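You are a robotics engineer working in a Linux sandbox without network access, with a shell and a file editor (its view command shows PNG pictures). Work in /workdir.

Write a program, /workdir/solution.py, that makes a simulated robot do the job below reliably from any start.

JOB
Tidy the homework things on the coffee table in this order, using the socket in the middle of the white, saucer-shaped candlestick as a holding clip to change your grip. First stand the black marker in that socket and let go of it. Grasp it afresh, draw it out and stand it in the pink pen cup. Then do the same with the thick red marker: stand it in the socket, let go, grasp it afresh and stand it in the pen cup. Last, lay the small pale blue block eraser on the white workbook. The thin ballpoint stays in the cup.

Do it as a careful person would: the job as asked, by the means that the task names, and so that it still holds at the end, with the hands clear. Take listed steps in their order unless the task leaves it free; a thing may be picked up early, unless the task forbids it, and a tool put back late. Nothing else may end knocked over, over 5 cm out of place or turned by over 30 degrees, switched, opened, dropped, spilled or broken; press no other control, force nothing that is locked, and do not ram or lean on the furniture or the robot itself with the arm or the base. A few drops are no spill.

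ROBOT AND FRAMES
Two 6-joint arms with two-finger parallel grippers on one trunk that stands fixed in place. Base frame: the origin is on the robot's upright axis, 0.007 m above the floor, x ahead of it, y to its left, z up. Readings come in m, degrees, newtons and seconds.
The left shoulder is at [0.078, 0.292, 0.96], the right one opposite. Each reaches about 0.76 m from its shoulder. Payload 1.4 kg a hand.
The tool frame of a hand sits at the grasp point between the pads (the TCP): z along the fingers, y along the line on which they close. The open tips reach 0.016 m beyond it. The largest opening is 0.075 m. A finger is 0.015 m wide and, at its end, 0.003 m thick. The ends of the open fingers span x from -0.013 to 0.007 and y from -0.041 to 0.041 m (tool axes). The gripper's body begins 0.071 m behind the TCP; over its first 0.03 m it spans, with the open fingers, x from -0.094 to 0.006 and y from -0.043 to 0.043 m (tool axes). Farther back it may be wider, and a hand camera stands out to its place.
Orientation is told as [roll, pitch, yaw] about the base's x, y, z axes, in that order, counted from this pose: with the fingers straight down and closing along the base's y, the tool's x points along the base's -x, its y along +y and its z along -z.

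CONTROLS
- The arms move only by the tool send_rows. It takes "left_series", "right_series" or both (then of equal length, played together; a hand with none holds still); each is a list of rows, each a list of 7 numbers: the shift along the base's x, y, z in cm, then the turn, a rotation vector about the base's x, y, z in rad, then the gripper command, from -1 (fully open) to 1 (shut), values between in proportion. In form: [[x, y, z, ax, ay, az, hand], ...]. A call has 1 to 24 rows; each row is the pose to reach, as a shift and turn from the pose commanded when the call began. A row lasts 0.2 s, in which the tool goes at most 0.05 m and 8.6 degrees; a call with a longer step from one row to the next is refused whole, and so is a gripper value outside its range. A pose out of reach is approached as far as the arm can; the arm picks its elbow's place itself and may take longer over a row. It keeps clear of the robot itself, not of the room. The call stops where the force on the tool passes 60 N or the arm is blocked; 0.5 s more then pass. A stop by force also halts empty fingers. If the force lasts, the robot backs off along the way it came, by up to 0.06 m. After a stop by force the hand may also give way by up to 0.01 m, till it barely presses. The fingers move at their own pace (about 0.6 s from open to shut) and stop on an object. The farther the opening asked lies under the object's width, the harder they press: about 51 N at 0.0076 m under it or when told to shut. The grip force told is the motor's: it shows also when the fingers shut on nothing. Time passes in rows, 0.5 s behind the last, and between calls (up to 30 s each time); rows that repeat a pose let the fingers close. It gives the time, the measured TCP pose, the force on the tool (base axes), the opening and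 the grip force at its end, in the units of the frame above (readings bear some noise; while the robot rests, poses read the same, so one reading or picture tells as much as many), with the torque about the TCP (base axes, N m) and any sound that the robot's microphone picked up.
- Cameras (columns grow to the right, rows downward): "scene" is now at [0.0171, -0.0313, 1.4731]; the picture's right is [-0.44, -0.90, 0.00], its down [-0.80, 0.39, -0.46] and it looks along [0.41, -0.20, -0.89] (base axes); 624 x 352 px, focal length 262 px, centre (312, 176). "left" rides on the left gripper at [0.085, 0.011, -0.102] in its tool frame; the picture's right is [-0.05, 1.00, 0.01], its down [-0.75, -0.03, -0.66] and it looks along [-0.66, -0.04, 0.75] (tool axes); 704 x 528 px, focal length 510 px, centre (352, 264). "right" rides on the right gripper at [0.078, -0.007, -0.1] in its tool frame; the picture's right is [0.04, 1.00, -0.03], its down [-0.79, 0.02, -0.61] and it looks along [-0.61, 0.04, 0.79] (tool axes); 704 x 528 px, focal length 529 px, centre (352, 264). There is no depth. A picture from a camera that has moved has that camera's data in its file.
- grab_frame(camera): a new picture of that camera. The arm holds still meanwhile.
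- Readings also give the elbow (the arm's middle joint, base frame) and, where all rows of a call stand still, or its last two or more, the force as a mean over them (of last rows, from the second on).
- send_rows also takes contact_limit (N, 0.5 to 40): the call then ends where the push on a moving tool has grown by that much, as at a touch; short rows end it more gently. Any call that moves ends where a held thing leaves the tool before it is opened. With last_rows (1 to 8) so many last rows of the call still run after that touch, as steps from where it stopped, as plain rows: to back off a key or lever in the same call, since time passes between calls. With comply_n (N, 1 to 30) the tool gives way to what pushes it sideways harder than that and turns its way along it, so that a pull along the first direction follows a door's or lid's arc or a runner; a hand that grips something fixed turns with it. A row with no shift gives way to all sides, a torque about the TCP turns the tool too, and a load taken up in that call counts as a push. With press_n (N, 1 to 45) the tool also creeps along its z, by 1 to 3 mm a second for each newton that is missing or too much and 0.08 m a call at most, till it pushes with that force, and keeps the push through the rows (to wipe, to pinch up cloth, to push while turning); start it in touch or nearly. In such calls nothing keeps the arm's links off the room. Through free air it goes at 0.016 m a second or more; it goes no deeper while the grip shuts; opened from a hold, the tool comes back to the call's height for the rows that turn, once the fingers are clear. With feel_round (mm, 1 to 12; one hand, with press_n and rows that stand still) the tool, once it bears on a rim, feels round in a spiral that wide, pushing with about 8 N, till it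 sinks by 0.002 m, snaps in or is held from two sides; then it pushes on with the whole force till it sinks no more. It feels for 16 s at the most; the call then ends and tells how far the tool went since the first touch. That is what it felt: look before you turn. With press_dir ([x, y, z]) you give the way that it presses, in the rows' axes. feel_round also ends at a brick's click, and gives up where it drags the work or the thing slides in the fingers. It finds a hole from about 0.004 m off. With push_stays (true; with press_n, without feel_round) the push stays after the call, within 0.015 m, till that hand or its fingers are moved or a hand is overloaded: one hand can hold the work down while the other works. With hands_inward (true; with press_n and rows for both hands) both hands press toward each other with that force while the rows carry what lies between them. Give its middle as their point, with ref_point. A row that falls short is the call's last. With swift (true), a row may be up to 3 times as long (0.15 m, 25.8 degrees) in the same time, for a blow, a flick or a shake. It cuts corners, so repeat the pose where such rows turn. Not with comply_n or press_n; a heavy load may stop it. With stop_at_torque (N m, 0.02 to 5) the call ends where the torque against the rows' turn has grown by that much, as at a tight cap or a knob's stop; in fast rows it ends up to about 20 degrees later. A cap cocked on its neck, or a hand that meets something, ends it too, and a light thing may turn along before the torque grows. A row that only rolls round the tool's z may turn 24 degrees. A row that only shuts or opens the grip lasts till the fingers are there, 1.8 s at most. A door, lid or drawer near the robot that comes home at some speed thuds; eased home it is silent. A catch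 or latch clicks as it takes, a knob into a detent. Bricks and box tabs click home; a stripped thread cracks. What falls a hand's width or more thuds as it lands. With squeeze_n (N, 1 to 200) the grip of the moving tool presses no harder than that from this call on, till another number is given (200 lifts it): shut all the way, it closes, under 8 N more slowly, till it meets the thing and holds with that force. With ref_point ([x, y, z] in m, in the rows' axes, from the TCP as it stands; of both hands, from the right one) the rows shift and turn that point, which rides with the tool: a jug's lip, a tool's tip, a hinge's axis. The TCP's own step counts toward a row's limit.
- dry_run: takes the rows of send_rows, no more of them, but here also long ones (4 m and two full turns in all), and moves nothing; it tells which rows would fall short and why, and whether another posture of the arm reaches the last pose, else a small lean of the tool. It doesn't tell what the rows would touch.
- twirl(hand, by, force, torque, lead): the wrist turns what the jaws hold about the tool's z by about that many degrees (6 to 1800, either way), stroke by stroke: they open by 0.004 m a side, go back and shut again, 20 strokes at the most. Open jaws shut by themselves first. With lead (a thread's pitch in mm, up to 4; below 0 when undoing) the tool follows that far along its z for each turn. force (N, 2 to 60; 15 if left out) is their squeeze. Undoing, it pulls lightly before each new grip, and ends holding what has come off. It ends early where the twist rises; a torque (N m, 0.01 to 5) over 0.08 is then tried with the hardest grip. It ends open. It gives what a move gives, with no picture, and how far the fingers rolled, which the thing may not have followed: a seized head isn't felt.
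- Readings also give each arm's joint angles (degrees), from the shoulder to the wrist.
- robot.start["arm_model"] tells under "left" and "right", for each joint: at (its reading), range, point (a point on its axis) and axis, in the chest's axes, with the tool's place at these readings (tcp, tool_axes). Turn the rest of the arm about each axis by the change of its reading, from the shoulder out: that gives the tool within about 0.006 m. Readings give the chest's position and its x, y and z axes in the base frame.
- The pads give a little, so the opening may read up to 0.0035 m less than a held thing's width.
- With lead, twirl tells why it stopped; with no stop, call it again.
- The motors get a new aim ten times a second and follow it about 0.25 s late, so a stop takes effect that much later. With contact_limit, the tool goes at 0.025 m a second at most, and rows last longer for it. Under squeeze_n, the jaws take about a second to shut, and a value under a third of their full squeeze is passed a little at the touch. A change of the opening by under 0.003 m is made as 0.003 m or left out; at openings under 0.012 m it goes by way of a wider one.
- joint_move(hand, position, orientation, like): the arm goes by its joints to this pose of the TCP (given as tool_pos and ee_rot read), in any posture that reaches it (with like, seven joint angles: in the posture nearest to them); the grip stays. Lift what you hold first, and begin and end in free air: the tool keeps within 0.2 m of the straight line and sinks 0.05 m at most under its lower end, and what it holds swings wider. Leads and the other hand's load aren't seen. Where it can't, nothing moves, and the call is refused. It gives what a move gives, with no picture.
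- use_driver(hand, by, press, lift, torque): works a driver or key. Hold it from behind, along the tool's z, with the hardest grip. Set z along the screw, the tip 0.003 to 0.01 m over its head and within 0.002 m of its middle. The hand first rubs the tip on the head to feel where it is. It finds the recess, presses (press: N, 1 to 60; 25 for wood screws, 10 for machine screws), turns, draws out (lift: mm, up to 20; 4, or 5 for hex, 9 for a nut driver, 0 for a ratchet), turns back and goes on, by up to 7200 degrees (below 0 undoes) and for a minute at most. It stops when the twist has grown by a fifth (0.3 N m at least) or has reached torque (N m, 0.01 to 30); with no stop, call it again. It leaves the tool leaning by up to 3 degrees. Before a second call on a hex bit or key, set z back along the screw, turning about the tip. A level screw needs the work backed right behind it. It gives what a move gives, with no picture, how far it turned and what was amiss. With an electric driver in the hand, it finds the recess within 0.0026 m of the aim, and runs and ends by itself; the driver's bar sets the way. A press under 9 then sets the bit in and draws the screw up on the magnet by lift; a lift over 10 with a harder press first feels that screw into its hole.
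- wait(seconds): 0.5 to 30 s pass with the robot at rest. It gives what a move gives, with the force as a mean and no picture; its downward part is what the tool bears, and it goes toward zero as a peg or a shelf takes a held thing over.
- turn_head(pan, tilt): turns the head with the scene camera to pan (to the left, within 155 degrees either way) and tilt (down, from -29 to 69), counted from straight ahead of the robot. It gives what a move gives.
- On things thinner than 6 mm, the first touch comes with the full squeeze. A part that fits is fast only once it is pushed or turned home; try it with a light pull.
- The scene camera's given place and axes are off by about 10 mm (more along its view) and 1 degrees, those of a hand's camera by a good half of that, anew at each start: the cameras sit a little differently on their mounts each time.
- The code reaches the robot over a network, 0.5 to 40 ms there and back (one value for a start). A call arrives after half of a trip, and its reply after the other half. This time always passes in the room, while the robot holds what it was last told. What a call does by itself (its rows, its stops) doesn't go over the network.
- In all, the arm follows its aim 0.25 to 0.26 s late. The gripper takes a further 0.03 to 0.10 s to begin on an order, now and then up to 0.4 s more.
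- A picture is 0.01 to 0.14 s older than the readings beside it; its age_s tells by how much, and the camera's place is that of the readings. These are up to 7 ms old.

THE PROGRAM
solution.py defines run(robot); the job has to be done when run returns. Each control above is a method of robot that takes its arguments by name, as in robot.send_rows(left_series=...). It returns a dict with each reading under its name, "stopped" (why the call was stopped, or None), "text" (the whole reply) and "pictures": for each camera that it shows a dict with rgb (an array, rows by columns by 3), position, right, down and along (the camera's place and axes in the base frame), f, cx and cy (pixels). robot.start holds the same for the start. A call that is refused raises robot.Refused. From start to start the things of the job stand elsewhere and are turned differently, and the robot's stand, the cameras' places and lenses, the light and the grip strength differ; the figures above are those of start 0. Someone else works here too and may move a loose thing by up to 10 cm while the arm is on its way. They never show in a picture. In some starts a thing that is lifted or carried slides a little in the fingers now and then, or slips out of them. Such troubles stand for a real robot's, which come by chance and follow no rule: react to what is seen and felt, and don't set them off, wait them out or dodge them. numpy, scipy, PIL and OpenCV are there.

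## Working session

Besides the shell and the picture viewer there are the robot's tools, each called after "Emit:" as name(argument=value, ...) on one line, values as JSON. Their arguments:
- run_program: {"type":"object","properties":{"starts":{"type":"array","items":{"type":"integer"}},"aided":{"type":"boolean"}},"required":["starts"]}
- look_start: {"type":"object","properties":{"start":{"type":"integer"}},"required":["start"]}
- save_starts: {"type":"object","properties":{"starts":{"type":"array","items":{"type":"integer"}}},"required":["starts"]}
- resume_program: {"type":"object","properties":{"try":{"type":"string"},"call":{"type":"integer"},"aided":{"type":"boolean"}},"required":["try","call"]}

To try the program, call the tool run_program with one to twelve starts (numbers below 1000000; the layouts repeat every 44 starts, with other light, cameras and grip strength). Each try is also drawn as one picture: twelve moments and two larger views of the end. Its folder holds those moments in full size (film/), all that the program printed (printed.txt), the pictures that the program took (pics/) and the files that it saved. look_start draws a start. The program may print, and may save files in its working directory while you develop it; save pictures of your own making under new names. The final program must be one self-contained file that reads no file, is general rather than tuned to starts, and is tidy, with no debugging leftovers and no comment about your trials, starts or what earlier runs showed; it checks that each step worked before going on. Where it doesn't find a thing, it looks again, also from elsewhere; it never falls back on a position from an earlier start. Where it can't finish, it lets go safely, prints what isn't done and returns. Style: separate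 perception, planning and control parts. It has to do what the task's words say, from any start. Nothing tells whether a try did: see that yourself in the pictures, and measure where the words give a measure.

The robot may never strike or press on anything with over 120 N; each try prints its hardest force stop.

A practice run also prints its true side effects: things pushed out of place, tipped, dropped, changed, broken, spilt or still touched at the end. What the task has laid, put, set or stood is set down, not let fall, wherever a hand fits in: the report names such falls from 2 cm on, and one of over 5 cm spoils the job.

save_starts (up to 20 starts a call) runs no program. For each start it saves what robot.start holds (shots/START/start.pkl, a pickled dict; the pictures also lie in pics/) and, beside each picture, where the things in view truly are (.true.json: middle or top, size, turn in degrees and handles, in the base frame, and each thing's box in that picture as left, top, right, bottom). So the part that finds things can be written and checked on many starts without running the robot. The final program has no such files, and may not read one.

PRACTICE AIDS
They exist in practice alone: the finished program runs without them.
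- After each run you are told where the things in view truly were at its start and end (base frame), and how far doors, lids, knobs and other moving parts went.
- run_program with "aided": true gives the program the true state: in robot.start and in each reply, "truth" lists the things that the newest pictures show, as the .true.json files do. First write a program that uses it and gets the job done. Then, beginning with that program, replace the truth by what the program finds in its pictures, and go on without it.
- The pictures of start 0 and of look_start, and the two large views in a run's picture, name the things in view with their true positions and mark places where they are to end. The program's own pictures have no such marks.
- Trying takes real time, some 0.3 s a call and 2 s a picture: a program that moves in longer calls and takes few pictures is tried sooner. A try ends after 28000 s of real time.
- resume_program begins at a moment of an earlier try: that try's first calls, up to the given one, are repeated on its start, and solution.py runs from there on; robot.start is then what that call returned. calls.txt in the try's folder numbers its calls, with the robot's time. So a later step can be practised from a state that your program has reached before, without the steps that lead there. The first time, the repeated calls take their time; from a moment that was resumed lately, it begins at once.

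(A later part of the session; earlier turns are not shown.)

```bash
cd /workdir/dev && cat parts/p1_geometry.py parts/p3_world.py
```

```text
"""Tidy the homework things on the coffee table.

Each marker is stood in the candlestick's socket, let go, grasped afresh and stood in the pen
cup; then the eraser is laid on the workbook.

Parts: geometry, kinematics, perception, planning, control, and the job itself.
Lengths are in metres, angles in radians, poses are 4x4 matrices; most functions also take stacks.
"""
import contextlib
import copy
import functools
import itertools

import cv2
import numpy as np
from scipy import ndimage
from scipy.interpolate import RegularGridInterpolator
from scipy.spatial import KDTree
from scipy.spatial.transform import Rotation

# ======================================================================================
# Geometry
# ======================================================================================

X, Y, Z = np.eye(3)
DEG = np.pi / 180
LEVEL = np.array([1.0, 1.0, 0.0])


def norm(v):
    return np.linalg.norm(v, axis=-1)


def dot(a, b):
    return (a * b).sum(-1)


def unit(v):
    return v / np.maximum(norm(v), 1e-12)[..., None]


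def times(amount, direction):
    return np.asarray(amount, float)[..., None] * direction


def heading(angle):
    return times(np.cos(angle), X) + times(np.sin(angle), Y)


def frame(rotation, origin):
    rotation, origin = np.asarray(rotation), np.asarray(origin)
    pose = np.zeros(np.broadcast_shapes(rotation.shape[:-2], origin.shape[:-1]) + (4, 4))
    pose[..., :3, :3], pose[..., :3, 3], pose[..., 3, 3] = rotation, origin, 1
    return pose


def shift(offset):
    return frame(np.eye(3), offset)


def turn(vector):
    vector = np.array(vector, float)
    rotation = Rotation.from_rotvec(vector.reshape(-1, 3)).as_matrix()
    return frame(rotation.reshape(vector.shape + (3,)), np.zeros(3))


def turn_of(pose):
    return Rotation.from_matrix(pose[..., :3, :3]).as_rotvec()


def swing(a, b):
    """The shortest turn that takes direction a to direction b."""
    normal = np.cross(a, b)
    return turn(times(np.arctan2(norm(normal), dot(a, b)), unit(normal)))


def nudge(twist):
    return shift(twist[..., :3]) @ turn(twist[..., 3:])


def origin(pose):
    return pose[..., :3, 3]


def axis(pose, index):
    return pose[..., :3, index]


def inverse(pose):
    rotation = np.swapaxes(pose[..., :3, :3], -1, -2)
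    return frame(rotation, -dot(rotation, origin(pose)[..., None, :]))


def place(pose, points):
    return points @ np.swapaxes(pose[..., :3, :3], -1, -2) + origin(pose)[..., None, :]


def segment_distance(points, a, b):
    offset, length = points - a, norm(b - a)
    along = offset @ unit(b - a)
    nearest = np.clip(along, 0, length)
    return np.sqrt(abs(np.einsum('...i,...i', offset, offset) + nearest * (nearest - 2 * along)))


def disc(radius, step):
    """Level points that fill a circle."""
    ticks = np.arange(-int(radius / step), int(radius / step) + 1) * step
    points = np.stack(grid(ticks, ticks, 0), -1)
    return points[norm(points) <= radius]


def grid(*values):
    """Every combination of the given values, as one flat array for each."""
    return [v.ravel() for v in np.meshgrid(*values, indexing='ij')]


def in_batches(function, *stacks, size=1500):
    """The function's results for long stacks, worked out piece by piece to save memory."""
    return np.concatenate([function(*(stack[first:first + size] for stack in stacks))
                           for first in range(0, len(stacks[0]), size)])


# ======================================================================================
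# Kinematics. Joints: azimuth, shoulder, elbow, wrist pitch, wrist yaw, roll.
# ======================================================================================

SIDES = {'left': 1, 'right': -1}
ARM_ROOT = np.array([0.06, 0.30, 0.96])
SHOULDER, UPPER_ARM, FOREARM, WRIST = 0.02, 0.264, 0.2522, 0.074
TCP = np.array([0.044, 0.0, 0.1663])
STAND_EDGE_X, STAND_Z = 0.16, 0.88
FULLY_OPEN = 0.075

# How far an arm can swing inward before it meets the stand, by shoulder and elbow angle (degrees).
INWARD_LIMIT = RegularGridInterpolator(
    ((30, 50, 70, 80, 92, 95, 98, 101, 104, 110, 116), (15, 39, 51, 75, 99, 111, 123)),
    np.array([(85, 85, 85, 80, 74, 69, 66), (76, 77, 77, 73, 71, 64, 55), (76, 75, 75, 69, 62, 55, 45),
              (76, 73, 71, 67, 61, 54, 38), (74, 71, 70, 66, 61, 55, 35), (73, 70, 69, 64, 58, 55, 35),
              (73, 69, 68, 60, 55, 54, 35), (71, 68, 61, 57, 54, 53, 36), (58, 60, 58, 55, 53, 52, 37),
              (53, 54, 54, 54, 52, 50, 45), (50, 51, 51, 51, 49, 48, 46)], float),
    bounds_error=False, fill_value=None)

MASSES, HAND_MIDDLE = (0, 1.2, 0.7, 0.4, 0, 1.0), np.array([-0.035, 0, -0.1])
USUAL_MOMENTS = np.array([1, 1.2, 0.5, 0.17, 0.066, 0.009])
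BEND = np.array([0, 4, 4, 9, 5, 2]) / 1000
PLAY = np.array([0, 0, 0.5, 2, 2, 0]) / 1000
BACKLASH = np.array([2.2, 0.6, 0, 0, 0, 0]) / 1000
ROOT_LEAN = -0.016


class Linkage:
    """The geometry of one arm, whose root and joints may be off from what the robot takes them to be."""

    def __init__(self, side, root_error=np.eye(4), joint_error=0.0):
        self.side, self.joint_error = side, joint_error
        self.root = shift(ARM_ROOT * [1, SIDES[side], 1]) @ root_error

    def frames(self, q):
        """The poses of shoulder, elbow, wrist, flange and tool."""
        q = np.moveaxis(np.asarray(q), -1, 0)
        shoulder = self.root @ turn(times(q[0], Z)) @ shift(SHOULDER * X)
        elbow = shoulder @ turn(times(q[1], Y)) @ shift(UPPER_ARM * Z)
        wrist = elbow @ turn(times(q[2], Y)) @ shift(FOREARM * Z)
        flange = wrist @ turn(times(q[3], Y)) @ shift(WRIST * Z)
        tool = flange @ turn(times(q[4], -X)) @ turn(times(q[5], Z)) @ shift(TCP)
        return shoulder, elbow, wrist, flange, tool

    def tool(self, q):
        return self.frames(q)[-1]

    def joints(self, tool):
        """Joint angles for a tool pose; beyond the reach the elbow comes out straight."""
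        tool = inverse(self.root) @ tool
        x, z, flange = axis(tool, 0), axis(tool, 2), origin(tool @ shift(-TCP))
        azimuth = np.arctan2(flange[..., 1], flange[..., 0])
        ahead, aside = heading(azimuth), heading(azimuth + np.pi / 2)
        pitch = np.arctan2(dot(z, ahead), z[..., 2]) % (2 * np.pi)
        out = dot(flange, ahead) - SHOULDER - WRIST * np.sin(pitch)
        up = flange[..., 2] - WRIST * np.cos(pitch)
        bend = (out ** 2 + up ** 2 - UPPER_ARM ** 2 - FOREARM ** 2) / (2 * UPPER_ARM * FOREARM)
        elbow = np.arccos(np.clip(bend, -1, 1))
        shoulder = np.arctan2(out, up) - np.arctan2(FOREARM * np.sin(elbow),
                                                    UPPER_ARM + FOREARM * np.cos(elbow))
        across = unit(aside - times(dot(aside, z), z))
        roll = np.arctan2(dot(x, across), dot(x, np.cross(across, z)))
        yaw = np.arcsin(np.clip(dot(z, aside), -1, 1))
        return np.stack([azimuth, shoulder, elbow, pitch - shoulder - elbow, yaw, roll], -1)

    def margin(self, q):
        """Roughly how far the tool can still go before a joint ends or the arm meets the stand."""
        azimuth, shoulder, elbow, pitch, yaw, roll = np.moveaxis(q - self.joint_error, -1, 0) / DEG
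        straightest = np.minimum(q[..., 2], elbow * DEG)
        stretch = (UPPER_ARM + FOREARM) * (1 - np.cos(straightest / 2)) - 0.002 - 0.03 * (straightest <= 0)
        inward_limit = INWARD_LIMIT((shoulder + 1, elbow + 0.5))
        ends = [0.22 * (inward_limit + SIDES[self.side] * azimuth), 0.25 * (100 - abs(azimuth)),
                0.25 * (118 - shoulder), 0.25 * (shoulder + 5), 0.25 * (125 - elbow),
                0.15 * (88 - abs(pitch - 13.8)), 0.15 * (80 - abs(yaw)), 0.12 * (119 - abs(roll))]
        return np.minimum(stretch, np.min(ends, 0) * DEG)

    def droop(self, q):
        """How far the joints bend and drop through their play under the arm's own weight."""
        shoulder, elbow, wrist, flange, tool = self.frames(q)
        points = [origin(f) for f in (shoulder, elbow, wrist, flange, flange, tool @ shift(HAND_MIDDLE))]
        hinges = [axis(elbow, 1)] * 3 + [-axis(flange, 0), axis(tool, 2)]
        moments = [0 * shoulder[..., 0, 0]]
        for i, hinge in enumerate(hinges):
            lever = sum(mass * (point - points[i]) for mass, point in zip(MASSES[i:], points[i:]))
            moments.append(dot(np.cross(lever, -Z), hinge))
        loads = np.stack(moments, -1) / USUAL_MOMENTS
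        return BEND * loads + PLAY * np.tanh(loads / 0.08)


# ======================================================================================
# Perception, 4: where the things are
# ======================================================================================

UNSURE_LIFTS = (-0.05, -0.025, 0.0, 0.025, 0.05)


def pen_ends(pose, pen):
    """The plain end and the cap end."""
    return place(pose, np.outer([-0.5, 0.5], pen.length * Z))


def run_together(a, b):
    """Whether two pens would take up the same room over a good part of their length."""
    spine = np.linspace(*pen_ends(a.pose(), a.kind), 20)
    return (segment_distance(spine, *pen_ends(b.pose(), b.kind)) < 0.012).mean() > 0.3


def footing(body):
    """The level frame under a resting thing."""
    pose = body.pose() @ inverse(body.kind.rest)
    return shift(origin(pose)) @ turn(np.arctan2(pose[1, 0], pose[0, 0]) * Z)


def ways_to_stand(pen, holder):
    """Places of the lower end, and directions, that a pen can take in a holder."""
    if holder is CANDLESTICK:
        slopes = disc(0.64, 0.011)
        return times(SOCKET_FLOOR + 0.006 * norm(slopes), Z) - 0.013 * slopes, unit(Z + slopes)
    feet, tops = (disc(radius - pen.radius + 0.003, 0.003) for radius in (CUP_FLOOR_RADIUS, CUP_TOP_RADIUS))
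    if pen is BALLPOINT:
        tops = (CUP_TOP_RADIUS - pen.radius) * heading(np.arange(0, 360, 3) * DEG)
    foot, top = grid(range(len(feet)), range(len(tops)))
    return feet[foot] + CUP_FLOOR * Z, unit(tops[top] - feet[foot] + (CUP_TOP - CUP_FLOOR) * Z)


class World:
    """The things' places and the cameras' errors, adjusted together over all sightings."""

    def __init__(self):
        self.table = Table()
        self.things = {}
        self.sightings = []
        self.supported, self.last_place = [], {}
        self.scene_mount = Unknown(0.01, 0.01, 0.015, *[1 * DEG] * 3)

    def on_workbook(self, points):
        if WORKBOOK not in self.things:
            return False
        offsets = place(inverse(footing(self.things[WORKBOOK])), np.atleast_2d(points))
        return bool(np.all(abs(offsets[:, :2]) < WORKBOOK.extent()[:2] / 2))

    def resting(self, kind, position, yaw, play, lift=0.0):
        """A thing that rests on the table or the workbook; play is how far its height may seem off."""
        on_paper = kind in (BLACK, RED, ERASER) and self.on_workbook(position)
        lift = lift + on_paper * WORKBOOK.extent()[2]
        guess = shift(position * LEVEL + lift * Z) @ turn(yaw * Z) @ kind.rest
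        if isinstance(kind, Pen):
            sigma = [play, 0.03, 0.03, 0.2, 0.7 * DEG, 0]
        else:
            sigma = [0.03, 0.03, play, 3 * play, 3 * play, 0.2 * (len(kind.yaws) > 1)]
        body = Body(kind, self.table, guess, sigma)
        if on_paper:
            body.cue = CUE_ON_PAPER[kind.cue]
        return body

    def detect(self, view, kind, centre, radius, lifts=(0.0,), least=0.45):
        """Search the table round a point for a resting thing, in one picture."""
        play = 0.02 if lifts is UNSURE_LIFTS else 0.005
        guesses = []
        for lift in lifts:
            guesses += sweep(view, lambda at, yaw: self.resting(kind, at, yaw, play, lift),
                             centre, radius, 5 if len(lifts) == 1 else 2)
        return best_fit(guesses, [view], least)

    def detect_pen(self, view, pen, centre, radius):
        """Search the table round a point for a lying marker, in one picture."""
        guesses = sweep(view, lambda at, yaw: self.resting(pen, at, yaw, 0.003), centre, radius, 10)
        found = []
        for base in map(footing, guesses + [self.things[pen]] if pen in self.things else guesses):
            for flip in (0, np.pi):
                body = self.resting(pen, origin(base), turn_of(base)[2] + flip, 0.003)
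                found.append(climb(body, [view], ACROSS_FINELY, LENGTHWISE, ACROSS, LENGTHWISE,
                                   ACROSS_FINELY, SHIFT_FINELY))
        found = [body for body in found if pen_colour(body, [view]) > 0.55]
        if pen is BLACK and RED in self.things:
            found = [body for body in found if not run_together(body, self.things[RED])]
        return most_alike(found, 0.48)

    def track_pen(self, view, pen):
        """Refine a marker's place sideways from a picture of a part of it; tells whether it is there."""
        known = self.things[pen]
        body = Body(pen, known.carrier, known.local(), [0.002, 0.002, 0.003, DEG, DEG, 0])
        towards = place(inverse(body.pose()), origin(view.camera())[None])[0]
        if known.carrier is not self.table:
            body.guess = body.guess @ turn(np.arctan2(towards[1], towards[0]) * Z)
        climb(body, [view], ACROSS, {SLIDE: (0.012, 0.0006)}, ACROSS_FINELY)
        flanks, marks = pen_edges(body, view)
        body.error.value[SLIDE] = 0
        there = np.nansum(flanks) > 0.45 * max(2, np.isfinite(flanks).sum()) and not np.all(marks < 0.25)
        if there and pen_colour(body, [view]) >= 0.5:
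            self.things[pen] = body
        return self.things[pen] is body

    def detect_socket(self, view, known, radius):
        """Find the candlestick near a known place by its hole, where little else of it shows."""
        x, y, _ = origin(view.camera()) - known.position()
        facing = shift(origin(known.local())) @ turn(np.arctan2(y, x) * Z)
        found = Body(CANDLESTICK, self.table, facing, [radius / 2, radius / 2, 0, 0, 0, 0])
        parts = [found, Body(SOCKET, found, np.eye(4), np.zeros(6))]
        outlines = [Outline(part, view) for part in parts]
        offsets = np.linspace(-radius, radius, 41)
        found.error.value = np.stack(grid(offsets, offsets, 0, 0, 0, 0), -1)
        support = sum(outline.support(3).mean(-1) for outline in outlines)
        found.error.value = found.error.value[(support - 4 * norm(found.error.value)).argmax()]
        fit(parts, [view], [found.error], reaches=(3, 2, 2))
        rim, hole = (Outline(part, view) for part in parts)
        view.known_edges.append(hole.pixels)
        return found if max(rim.score(), hole.score()) > 0.5 else None

    def put(self, kind, base):
        """Believe from now on that a thing rests at this footing, whatever was sighted before."""
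        self.things[kind] = self.resting(kind, origin(base), turn_of(base)[2], 0.001)
        for pen in self.pens_in(kind):
            pen.carrier = self.things[kind]

    def sighted(self, found, view, same_within=0.01):
        """Take in a detection; gives how far the thing is from where it was believed to be."""
        kind, known = found.kind, self.things.get(found.kind)
        gap = ground_gap(found, known) if known else np.inf
        self.last_place[kind] = found.position()
        if isinstance(kind, Pen):
            self.things[kind] = found
            return gap
        if gap > same_within:
            self.put(kind, footing(found))
        elif len(kind.yaws) > 1 and dot(axis(footing(found), 0), axis(footing(known), 0)) < 0:
            found = reverse(found)
        outline, = fit([found], [view], [found.error], reaches=(2.5, 2))
        outline.body = self.things[kind]
        outline.weights *= 1.0 if kind is CANDLESTICK else 0.4
        self.sightings.append(outline)
        return gap

    def refine(self):
        """Adjust everything to all sightings, and drop those that don't agree with the rest."""
        while self.sightings:
            unknowns = list(dict.fromkeys(u for s in self.sightings for u in s.unknowns()))
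            adjust(self.sightings, unknowns, tolerance=1000, rounds=3)
            errors = [np.average(s.misfit() ** 2, weights=s.weights + 1e-9) for s in self.sightings]
            if max(errors) < 2.5 ** 2:
                return
            del self.sightings[np.argmax(errors)]

    def shift_pens(self, offset):
        """Lying pens have no part in the adjustment; this lets them follow what it has shifted."""
        for kind, body in self.things.items():
            if isinstance(kind, Pen) and body.carrier is self.table:
                body.guess = shift(offset * LEVEL) @ body.guess

    def standing(self, pen, holder, foot, lean):
        """A pen that stands in a holder, with its lower end at foot (holder's axes)."""
        guess = shift(foot + lean * pen.length / 2) @ swing(Z, lean)
        sigma = [0.004, 0.004, 0.0015, 2.5 * DEG, 2.5 * DEG, 0]
        return Body(pen, self.things[holder], guess, sigma)

    def detect_standing(self, views, pen, holder):
        """Find how a pen stands in the socket or in the cup."""
        def rough_promise(feet, leans):
            trials = self.standing(pen, holder, feet, leans)
            return pen_contrast(trials, views) * (pen_colour(trials, views, 0.15) > 0.4)

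        feet, leans = ways_to_stand(pen, holder)
        promise = in_batches(rough_promise, feet, leans)
        short_list = np.argsort(-promise)[:1000]
        feet, leans = feet[short_list], leans[short_list]
        promise = promise[short_list] * pen_likeness(self.standing(pen, holder, feet, leans), views)
        found = []
        for _ in range(6):
            best = promise.argmax()
            found.append(climb(self.standing(pen, holder, feet[best], leans[best]), views,
                               *[PITCH_FINELY, ACROSS_FINELY, SHIFT_FINELY] * 2))
            promise[norm(leans - leans[best]) < 0.04] = 0
        found = [body for body in found if pen_colour(body, views, 0.15) > 0.4]
        return most_alike(found, 0.33 + 0.4 / len(views))

    def sight_standing(self, views, pen, holder):
        """Update the pens believed to be in a holder, and this one; gives those that are seen."""
        seen = []
        for kind in (BLACK, RED, BALLPOINT):
            if kind is BALLPOINT:
                views = [view.duplicate() for view in views]
                for view, marker in itertools.product(views, seen):
                    view.hide(Outline(self.things[marker], view).pixels, margin=2)
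            found = (kind is pen or self.holder_of(kind) is holder) and self.detect_standing(views, kind, holder)
            if found:
                self.things[kind] = found
                seen.append(kind)
        return seen

    def shows_on_paper(self, view):
        """Whether blue shows where the eraser is believed to be; its sunlit sides look like paper."""
        rim = Outline(self.things[ERASER], view).pixels
        inside, around = (rim.mean(0) + np.multiply.outer(scales, rim - rim.mean(0))
                          for scales in (np.linspace(0.3, 1.1, 9), [1.6, 2]))
        blueness = view.cue('blue on white')[0]
        paper = np.quantile(sample(blueness, around), 0.8)
        return ((sample(blueness, inside) > paper + 3) & view.shows(inside)).mean() > 0.06

    def holder_of(self, kind):
        return getattr(getattr(self.things.get(kind), 'carrier', None), 'kind', None)

    def pens_in(self, holder):
        return [body for kind, body in self.things.items() if self.holder_of(kind) is holder]

    def capsules(self, without=()):
        """The things as obstacles: (one end, other end, radius)."""
        found = []
        for kind, body in self.things.items():
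            pose = body.pose()
            if kind in without:
                continue
            if self.holder_of(kind) is CANDLESTICK and not body.score:  # not yet seen, it may lean any way
                found.append((*[origin(pose) + 0.01 * Z] * 2, 0.53 * kind.length))
            elif isinstance(kind, Pen):
                found.append((*pen_ends(pose, kind), kind.radius))
            elif kind is CUP:
                found.append((*place(pose, np.outer([0.03, 0.1], Z)), 0.046))
                if BALLPOINT not in self.things:
                    found.append((*place(pose, np.outer([0.13, 0.13], Z)), 0.068))
            elif kind is CANDLESTICK:
                found.append((*place(pose, np.outer([-0.05, -0.05], Z)), 0.09))
            elif kind is ERASER:
                found.append((*place(pose, np.outer([-0.022, 0.022], X) + 0.013 * Z), 0.018))
            else:
                for y in np.linspace(-0.093, 0.093, 7):
                    found.append((*place(pose, np.outer([-0.138, 0.138], X) + y * Y), 0.017))
        return found


def reverse(body):
    """The same resting thing, turned end for end."""
    rest = body.kind.rest
    guess = body.local() @ inverse(rest) @ turn(np.pi * Z) @ rest
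    return Body(body.kind, body.carrier, guess, body.error.sigma)


def ground_gap(a, b):
    """How far apart two estimates of a resting thing are; along a pen it counts less."""
    change = inverse(footing(b)) @ footing(a)
    weights = [0.4, 1, 0] if isinstance(a.kind, Pen) else LEVEL
    return norm(origin(change) * weights) + 0.3 * a.kind.extent().max() * abs(change[1, 0])
```

```bash
cd /workdir/dev && cat parts/p6_job.py
```

```text
# ======================================================================================
# The job
# ======================================================================================

GOOD_PLAN = 0.004
# Where to feel for the socket: (distance, degrees from the way that the fingers point).
FEELING_ROUND = [(0.006, 180), (0.006, 0), (0.012, 180), (0.006, 120), (0.006, -120),
                 (0.006, 60), (0.006, -60), (0.012, 0)]


class Scout:
    """Looks about with the head and the hands, and keeps the world up to date."""

    def __init__(self, robot, arms, world):
        self.robot, self.arms, self.world = robot, arms, world

    def travel(self, arm, joints):
        """Take an arm to these joints by a clear way, with the other arm parked."""
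        if norm(arm.other.joints() - parked(arm.other.side)) > 0.3 and norm(joints - parked(arm.side)) > 0.3:
            self.travel(arm.other, parked(arm.other.side))
        space = Space(arm, self.world, other_stays=True)
        for _ in range(4):
            waypoints, clearance = space.route(arm.joints(), joints)
            if clearance > min(0, space.clearance(arm.joints())) - 0.003:
                return arm.follow(waypoints)
        raise Setback(f'the {arm.side} arm has no clear way')

    def go(self, arm, pose):
        self.travel(arm, arm.joints_for(pose))

    def rise(self, arm):
        """Lift a hand straight out from among the things."""
        poses = shift(times(np.arange(0, 0.19, 0.02), Z)) @ arm.pose()
        joints = arm.joints_for(poses)
        clearance = np.minimum(Space(arm, self.world).clearance(joints), 0.035)
        best = np.where(arm.linkage().margin(joints) > -0.002, clearance, -1).argmax()
        if best:
            arm.glide(poses[best])

    def park(self):
        for arm in sorted(self.arms.values(), key=lambda arm: -arm.pose()[2, 3]):
            if norm(arm.joints() - parked(arm.side)) > 0.3:
                self.travel(arm, parked(arm.side))

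    def scene_view(self, toward=None):
        if toward is not None:
            self.robot.turn_head(pan=float(np.arctan2(toward[1], toward[0]) / DEG), tilt=66)
        view = SceneView(self.robot.grab_frame(camera='scene')['pictures']['scene'], self.world.scene_mount)
        stand = [(STAND_EDGE_X, -0.4), (STAND_EDGE_X, 0.4), (-0.1, 0.4), (-0.1, -0.4)]
        view.hide(view.project(np.c_[stand, [STAND_Z] * 4]), margin=1)
        for arm in self.arms.values():
            links = [origin(f) for f in arm.linkage().frames(arm.joints())]
            for link, radius in zip(zip(links, links[1:]), (0.04, 0.04, 0.04, 0.035)):
                distance = norm(np.mean(link, 0) - origin(view.camera()))
                view.hide(view.project(np.array(link)), margin=int(radius / distance * view.focal))
        return view

    def survey(self):
        """Find the things roughly with the head camera, beginning with the cup."""
        world = self.world
        self.park()
        for pan in (0, -40, 40, -80, 80):
            view = self.scene_view(heading(pan * DEG))
            cup = world.detect(view, CUP, 0.5 * heading(pan * DEG), 0.45)
            candlestick = cup and world.detect(view, CANDLESTICK, cup.position(), 0.3, least=0.4)
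            if candlestick:
                break
        else:
            raise Setback('the pen cup and the candlestick are not in sight')
        others = [world.detect(view, kind, cup.position(), radius, least=0.55)
                  for kind, radius in ((WORKBOOK, 0.48), (ERASER, 0.33), (RED, 0.3))]
        for found in filter(None, [cup, candlestick, *others]):
            world.sighted(found, view, same_within=0)
        world.refine()
        self.calibrate(self.nearest_arm(world.things[CANDLESTICK].position()))
        world.supported += [world.things[kind].position() for kind in (CUP, CANDLESTICK)]
        return True

    def glance(self, kind):
        """Where the head camera sees a thing, if it does."""
        world = self.world
        if kind is BLACK:
            return None
        if not any(arm.load for arm in self.arms.values()):
            self.park()
        view = self.scene_view(world.last_place[CUP])
        found = world.detect(view, kind, world.last_place[CUP], 0.5, least=0.45)
        return found and found.position()

    def nearest_arm(self, point):
        """The arm to look at a point with: one that is at work anyway, unless it is much farther."""
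        def effort(arm):
            busy = norm(arm.joints() - parked(arm.side)) > 0.3
            return (norm((point - origin(arm.linkage().root)) * LEVEL)
                    - 0.1 * arm.calibration.done - 0.08 * busy - bool(arm.load))

        return min(self.arms.values(), key=effort)

    def calibrate(self, arm):
        """Learn an arm's errors from views of its fingers, the candlestick and the cup."""
        if arm.calibration.done:
            return
        world, views = self.world, []
        before = world.things[CANDLESTICK].position()
        arm.open()
        for joints in plan_calibration(arm, world, 6):
            self.travel(arm, joints)
            views.append(arm.look())
        world.sightings += fit_fingers(views)
        seen = 0
        for view in views:
            view.hide_hand()
            for kind in (CANDLESTICK, CUP):
                found = world.detect(view, kind, world.things[kind].position(), 0.09, UNSURE_LIFTS)
                seen += bool(found) and world.sighted(found, view, same_within=np.inf) < 0.15
        world.refine()
        world.shift_pens(world.things[CANDLESTICK].position() - before)
        if seen < 6:
            raise Setback(f'the {arm.side} camera did not see the candlestick and the cup')
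        arm.calibration.done = True

    def look_at(self, points, **wishes):
        arm = self.nearest_arm(points.mean(0))
        self.calibrate(arm)
        self.travel(arm, plan_view(arm, self.world, points, **wishes))
        return arm.look()

    def check(self, view, kind, centre=None, radius=0.12):
        """Look for a resting thing in a picture; gives how far it is from its believed place."""
        world = self.world
        detect = world.detect_pen if isinstance(kind, Pen) else world.detect
        found = detect(view, kind, world.things[kind].position() if centre is None else centre, radius)
        if not found:
            return np.nan
        gap = world.sighted(found, view)
        world.refine()
        return gap

    def areas(self, kind):
        """Where to search for a thing, the likeliest place first."""
        places = self.world.last_place
        yield places.get(kind, places.get(RED if kind is BLACK else None))
        yield self.glance(kind)
        back = np.arctan2(-places[CUP][1], -places[CUP][0])
        for angle in (25, -25, 80, -80, 150, -150):
            yield places[CUP] + 0.21 * heading(back + angle * DEG)

    def search(self, kind, area):
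        """Look over a part of the table for a resting thing; gives the view."""
        area = np.r_[area[:2], self.world.table.height()]
        view = self.look_at(area + disc(0.15, 0.045), distances=(0.35, 0.52))
        self.check(view, kind, area, 0.2)
        return view

    def confirm(self, kind, views):
        """Look at a thing where it is believed to be, till pictures from two sides agree on its place."""
        gap = np.inf
        while gap >= 0.012 and len(views) < 4:
            views.append(self.look_at(outskirts(self.world.things[kind]), unlike=views[-1:],
                                      distances=(0.22, 0.42 + 0.12 * (kind is WORKBOOK))))
            gap = self.check(views[-1], kind)
        neighbour = kind is BLACK and self.world.things.get(RED)
        if neighbour and Outline(neighbour, views[-1]).visible.mean() > 0.6:
            self.check(views[-1], RED)
        return gap < 0.012

    def see_on_paper(self):
        """Look from several sides whether the eraser lies where it was laid."""
        views = []
        for _ in range(3):
            views.append(self.look_at(outskirts(self.world.things[ERASER]), tilts=(18, 40), unlike=views))
            if self.world.shows_on_paper(views[-1]):
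                return True
        return False

    def find(self, kind):
        """Look for a resting thing where it is believed to be, then elsewhere."""
        world = self.world
        areas, area = (area for area in self.areas(kind) if area is not None), None
        while True:
            with contextlib.suppress(OutOfSight):
                views = [] if area is None else [self.search(kind, area)]
                if kind in world.things and self.confirm(kind, views):
                    world.supported.append(world.things[kind].position())
                    return True
            if kind not in (CUP, CANDLESTICK):
                world.things.pop(kind, None)
            area = next(areas, None)
            if area is None:
                return False

    def require(self, kind):
        """Find a thing anew; of the cup, also how the pens lean in it."""
        if not self.find(kind):
            raise Setback(f'the {kind.name} is not to be found')
        if kind is CUP:
            self.find_standing(BALLPOINT, CUP)

    def find_standing(self, pen, holder):
        """Look from several sides at how the pens lean in a holder; tells whether this one is there."""
        world = self.world
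        points = lathe((0.05, 0.01), (0.04, 0.12), (0.05, 0.2))[::3]
        tilts = (6, 26) if holder is CUP else (24, 45)
        views = []
        for _ in range(4):
            views.append(self.look_at(world.things[holder].position() + points, distances=(0.27, 0.4),
                                      tilts=tilts, unlike=views))
            if self.check(views[-1], holder) > 0.01:
                del views[:-1]
            if len(views) > 1 and pen in world.sight_standing(views, pen, holder):
                return True
        return False

    def locate(self, pen, holders):
        """In which of these holders a marker stands (None: it lies on the table)."""
        world = self.world
        believed, known = world.holder_of(pen), world.things.get(pen)
        for holder in sorted(holders, key=lambda holder: holder is not believed):
            if self.find_standing(pen, holder) if holder else self.find(pen):
                return holder
            world.things.pop(pen, None)
        if believed is not CUP:
            raise Setback(f'the {pen.name} is not to be found')
        print(f'The {pen.name} was let go in the cup and is nowhere else, but is not plainly seen there.')
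        known.carrier, world.things[pen] = world.things[CUP], known
        return CUP


class Hands:
    """Takes things up and puts them down."""

    def __init__(self, arms, world, scout):
        self.arms, self.world, self.scout = arms, world, scout
        self.doubted = {}

    def expect(self, seen, kind):
        """Break off for a new look at a thing that isn't seen, unless such a look found it unmoved."""
        position = self.world.things[kind].position()
        if not seen and norm(position - self.doubted.pop(kind, np.inf)) > 0.012:
            self.doubted[kind] = position
            raise Setback(f'the {kind.name} is not seen where it was')

    def pick(self, arm, kind, grip):
        """Take a resting thing off the table."""
        world, scout = self.world, self.scout
        opening = pick_opening(world, kind, grip)
        scout.calibrate(arm)
        scout.go(arm, shift(0.06 * Z) @ footing(world.things[kind]) @ grip)
        view = arm.look()
        if kind is not ERASER:
            self.expect(world.track_pen(view, kind), kind)
        elif not scout.check(view, kind, radius=0.02) < 0.015:
            self.expect(False, kind)
        arm.open(opening)
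        goal = footing(world.things[kind]) @ grip
        arm.approach(goal, -Z, (0.04, 0.027, 0.01))
        beyond = -0.001 if kind is ERASER else 0.008
        depth = min(arm.touch_down(goal, beyond), beyond)
        if depth < -0.009:
            raise Setback(f'the fingers did not get down beside the {kind.name}')
        arm.grasp(kind, shift(-depth * Z) @ world.things[kind].pose())
        del world.things[kind]
        arm.glide(shift(0.05 * Z) @ arm.pose())

    def lay(self, arm, spot, grip):
        """Set the load down on a footing and let go."""
        kind = arm.load.kind
        arm.approach(spot @ grip, -Z, [0.03])
        arm.touch_down(spot @ grip, beyond=0.025)
        arm.open(arm.opening + 0.018)
        self.world.put(kind, spot)
        self.world.last_place[kind] = origin(spot)
        arm.glide(shift(0.06 * Z) @ arm.pose())
        arm.open()

    def fetch(self, kind, grips):
        """Take a thing in one of these grips; if none is in reach, only lay it where one will be."""
        merit, arm, grip = plan_pick(self.arms, self.world, kind, grips)
        relay = plan_relay(self.arms, self.world, kind, grips) if merit < GOOD_PLAN else [-1]
        if max(merit, relay[0]) < -0.02:
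            raise Setback(f'the {kind.name} cannot be reached')
        if merit > relay[0] - 0.002:
            self.pick(arm, kind, grip)
            return arm
        _, arm, first_grip, spot, grip = relay
        self.pick(arm, kind, first_grip)
        self.scout.go(arm, shift(0.05 * Z) @ spot @ grip)
        self.lay(arm, spot, grip)
        return None

    def aim_at_socket(self, arm):
        """Look at a held marker against several grounds, then over the socket; gives the pose to end at."""
        world, views = self.world, []
        socket, load = world.things[CANDLESTICK], arm.load
        stance = plan_socket_stance(arm, world)

        def above(height, beyond=0.0):
            away = -unit(axis(stance @ load.grip(), 0) * LEVEL)
            return shift(socket.position() + beyond * away) @ stance @ shift(height * Z) @ arm.load.grip()

        asides = shift(0.05 * heading(np.arange(6) * 60 * DEG)) @ above(0.1)
        for pose in asides[np.argsort(-Space(arm, world).ease(asides, enough=0.05))[:3]]:
            self.scout.go(arm, pose)
            views.append(arm.look())
        self.scout.go(arm, above(0.1))
        for stage, (height, beyond) in enumerate(((0.065, 0.008), (0.045, 0), (0.038, 0))):
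            views.append(arm.look())
            seen = socket is not world.things[CANDLESTICK]
            found = world.detect_socket(views[-1], socket, 0.003 if seen else 0.016)
            self.expect(found or seen or stage != 1, CANDLESTICK)
            socket = found or socket
            arm.load = measure_held(load, views)
            arm.descend_to(above(height, beyond))
        return above(0), -axis(stance, 2)

    def let_stand(self, arm, holder, opening):
        """Let go of a marker whose lower end is down in a holder, and draw the hand back."""
        world, pen = self.world, arm.load.kind
        stance = shift(-world.things[holder].position()) @ arm.pose() @ inverse(arm.load.grip())
        arm.open(opening)
        world.put(holder, footing(world.things[holder]))
        world.things[pen] = world.standing(pen, holder, origin(stance), axis(stance, 2))
        world.last_place[pen] = world.things[holder].position()
        arm.glide(shift(0.025 * Z) @ arm.pose() @ shift(-0.05 * Z))
        self.scout.rise(arm)
        arm.open()

    def stand_in_socket(self, arm):
        """Lower a marker into the socket; if it lands on the rim, feel round for the hole."""
        aim, way = self.aim_at_socket(arm)
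        mouth, depths = SOCKET_FLOOR - SOCKET_TOP, []

        def sinks_at(offset):
            goal = shift(offset) @ aim
            if depths:
                arm.glide(shift(-0.04 * way) @ arm.pose())
                arm.descend_to(shift((min(*depths, mouth) - 0.01) * way) @ goal)
            depth = mouth + arm.touch_down(shift(mouth * way) @ goal, 0.012, way)
            depths.append(depth if depth < np.inf else arm.touch_down(goal, 0.022, way))
            if depths[-1] == np.inf:
                raise Setback(f'the {arm.load.kind.name} did not meet the candlestick')
            return depths[-1] > np.clip(min(depths) + 0.018, -0.018, -0.009)

        def hole_at(distance, angle):
            """Beside the socket a marker sinks too, but only the hole has a rim beyond it."""
            outward = heading(np.arctan2(aim[1, 2], aim[0, 2]) + angle * DEG)
            return (sinks_at(distance * outward) and not sinks_at((distance + 0.011) * outward)
                    and sinks_at(distance * outward))

        if not sinks_at(0 * X) and not any(itertools.starmap(hole_at, FEELING_ROUND)):
            raise Setback(f'the {arm.load.kind.name} did not go into the socket')
        self.let_stand(arm, CANDLESTICK, FULLY_OPEN)

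    def regrasp(self, pen):
        """Grasp the marker in the socket afresh and draw it out."""
        world, scout = self.world, self.scout
        merit, arm, grip = plan_regrasp(self.arms, world, pen)
        if merit < -0.015:
            raise Setback(f'the {pen.name} cannot be taken from the socket to the cup')
        scout.calibrate(arm)
        scout.go(arm, lower_end(world.things[pen]) @ grip @ shift(-0.06 * Z))
        view = arm.look()
        holder_shows = Outline(world.things[CANDLESTICK], view).visible.mean() > 0.4
        if holder_shows:
            self.expect(scout.check(view, CANDLESTICK) < 0.01, CANDLESTICK)
        self.expect(world.track_pen(view, pen) or holder_shows, pen)
        arm.open(0.045)
        foot = lower_end(world.things[pen])
        arm.approach(foot @ grip, axis(foot @ grip, 2), (0.035, 0.012, 0))
        arm.grasp(pen, world.things[pen].pose())
        del world.things[pen]
        world.put(CANDLESTICK, footing(world.things[CANDLESTICK]))
        pivot = world.things[CANDLESTICK].position() + 0.02 * Z
        upright = shift(pivot) @ swing(axis(foot, 2), Z) @ shift(-pivot) @ arm.pose()
        arm.glide(shift(0.008 * Z) @ upright, pace=0.3)
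        arm.approach(shift(0.06 * Z) @ upright, Z, (0.045, 0.03, 0))
        return arm

    def stand_in_cup(self, arm):
        world, scout, pen = self.world, self.scout, arm.load.kind
        stance = plan_cup_stance(arm, world)

        def above(height):
            return shift(world.things[CUP].position()) @ stance @ shift(height * Z) @ arm.load.grip()

        scout.go(arm, above(CUP_HOVER))
        view = arm.look()
        arm.load = measure_held(arm.load, [view])
        if Outline(world.things[CUP], view).visible.mean() < 0.4:
            view = scout.scene_view()
        self.expect(scout.check(view, CUP, radius=0.05) < 0.015, CUP)
        arm.descend_to(above(CUP_TOP + 0.005))
        if not -0.014 < arm.touch_down(above(0), 0.025, -axis(stance, 2)) < np.inf:
            raise Setback(f'the {pen.name} did not go down to the bottom of the cup')
        self.let_stand(arm, CUP, 0.035)

    def lay_on_workbook(self, arm):
        world, scout = self.world, self.scout
        spots, dislike = workbook_spots(world)
        _, spot, grip = plan_laying(arm, world, spots, dislike, without=[WORKBOOK])
        scout.go(arm, shift(0.06 * Z) @ spot @ grip)
        self.expect(scout.check(scout.scene_view(), WORKBOOK, radius=0.04) < 0.02, WORKBOOK)
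        self.lay(arm, spot, grip)

    def put_down(self, arm):
        """Get rid of a load safely: on a free spot, else in the socket, else right beneath."""
        spots, room = free_spots(self.world, arm.load.kind, 600)
        merit, spot, grip = plan_laying(arm, self.world, spots, np.maximum(0.025 - room, 0))
        try:
            if merit < -0.002 and arm.load.kind is not ERASER:
                self.stand_in_socket(arm)
            else:
                self.scout.go(arm, shift(0.05 * Z) @ spot @ grip)
                self.lay(arm, spot, grip)
        except Setback:
            if arm.load:
                arm.touch_down(arm.pose(), beyond=0.2)
                arm.open()

    def recover(self):
        """After a setback, get both hands free and clear."""
        for arm in self.arms.values():
            self.scout.rise(arm)
            if arm.load:
                self.put_down(arm)
                self.scout.rise(arm)
            if arm.lost:
                self.world.last_place.update([arm.lost])
                arm.lost = None
            arm.open()


class Job:
    """Looks at how far each part of the job has got, and takes the next step from there."""

    def __init__(self, robot):
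        self.arms = {side: Arm(robot, side) for side in SIDES}
        self.arms['left'].other, self.arms['right'].other = self.arms['right'], self.arms['left']
        self.world = World()
        self.scout = Scout(robot, self.arms, self.world)
        self.hands = Hands(self.arms, self.world, self.scout)
        self.stood_in_socket = set()

    def persist(self, advance, setbacks=7):
        """Advance a part of the job till it is seen to be done."""
        troubled = False
        for _ in range(20):
            try:
                if troubled:
                    self.hands.recover()
                troubled = False
                if advance():
                    return
            except Setback as setback:
                troubled, setbacks = True, setbacks - 1
                if not setbacks:
                    raise
                print(f'Trying again: {setback}.')
        raise Setback('too many attempts')

    def deliver(self, arm, put, target, attempts=4):
        """Put a load in its place, looking at that place again after a failure."""
        for left in reversed(range(attempts)):
            try:
                return put(arm)
            except Setback as setback:
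                if not left or not arm.load:
                    raise
                print(f'Trying again: {setback}.')
                self.scout.rise(arm)
                self.scout.require(target)

    def look_over_table(self):
        for kind in (ERASER, RED, WORKBOOK):
            self.scout.find(kind)
        self.scout.find_standing(BALLPOINT, CUP)
        return True

    def advance_marker(self, pen):
        scout, hands = self.scout, self.hands
        holder = scout.locate(pen, [CANDLESTICK] + [CUP] * (pen in self.stood_in_socket) + [None])
        if holder is CANDLESTICK:
            self.stood_in_socket.add(pen)
            scout.require(CUP)
            self.deliver(hands.regrasp(pen), hands.stand_in_cup, CUP)
        elif holder is None:
            arm = hands.fetch(pen, grips_for_socket(self.arms, self.world, pen))
            if arm:
                self.deliver(arm, hands.stand_in_socket, CANDLESTICK)
        return holder is CUP

    def advance_eraser(self):
        scout, hands, world = self.scout, self.hands, self.world

        def laid():
            return ERASER in world.things and world.on_workbook(world.things[ERASER].corners())

        scout.require(WORKBOOK)
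        if not (laid() and scout.see_on_paper()):
            scout.require(ERASER)
        if laid():
            return True
        arm = hands.fetch(ERASER, grips_for_workbook(self.arms, world))
        if arm:
            self.deliver(arm, hands.lay_on_workbook, WORKBOOK)
        return False

    def run(self):
        parts = {'find the table': self.scout.survey,
                 'look over the things': self.look_over_table,
                 'stand the black marker in the cup': lambda: self.advance_marker(BLACK),
                 'stand the red marker in the cup': lambda: self.advance_marker(RED),
                 'lay the eraser on the workbook': self.advance_eraser}
        try:
            for name in list(parts):
                self.persist(parts[name])
                del parts[name]
        except Setback as setback:
            print(f'Not done, as {setback}:', '; '.join(parts) + '.')
        try:
            self.hands.recover()
            self.scout.park()
        except Setback as setback:
            print(f'The hands are not drawn back, as {setback}.')


def run(robot):
    Job(robot).run()
```

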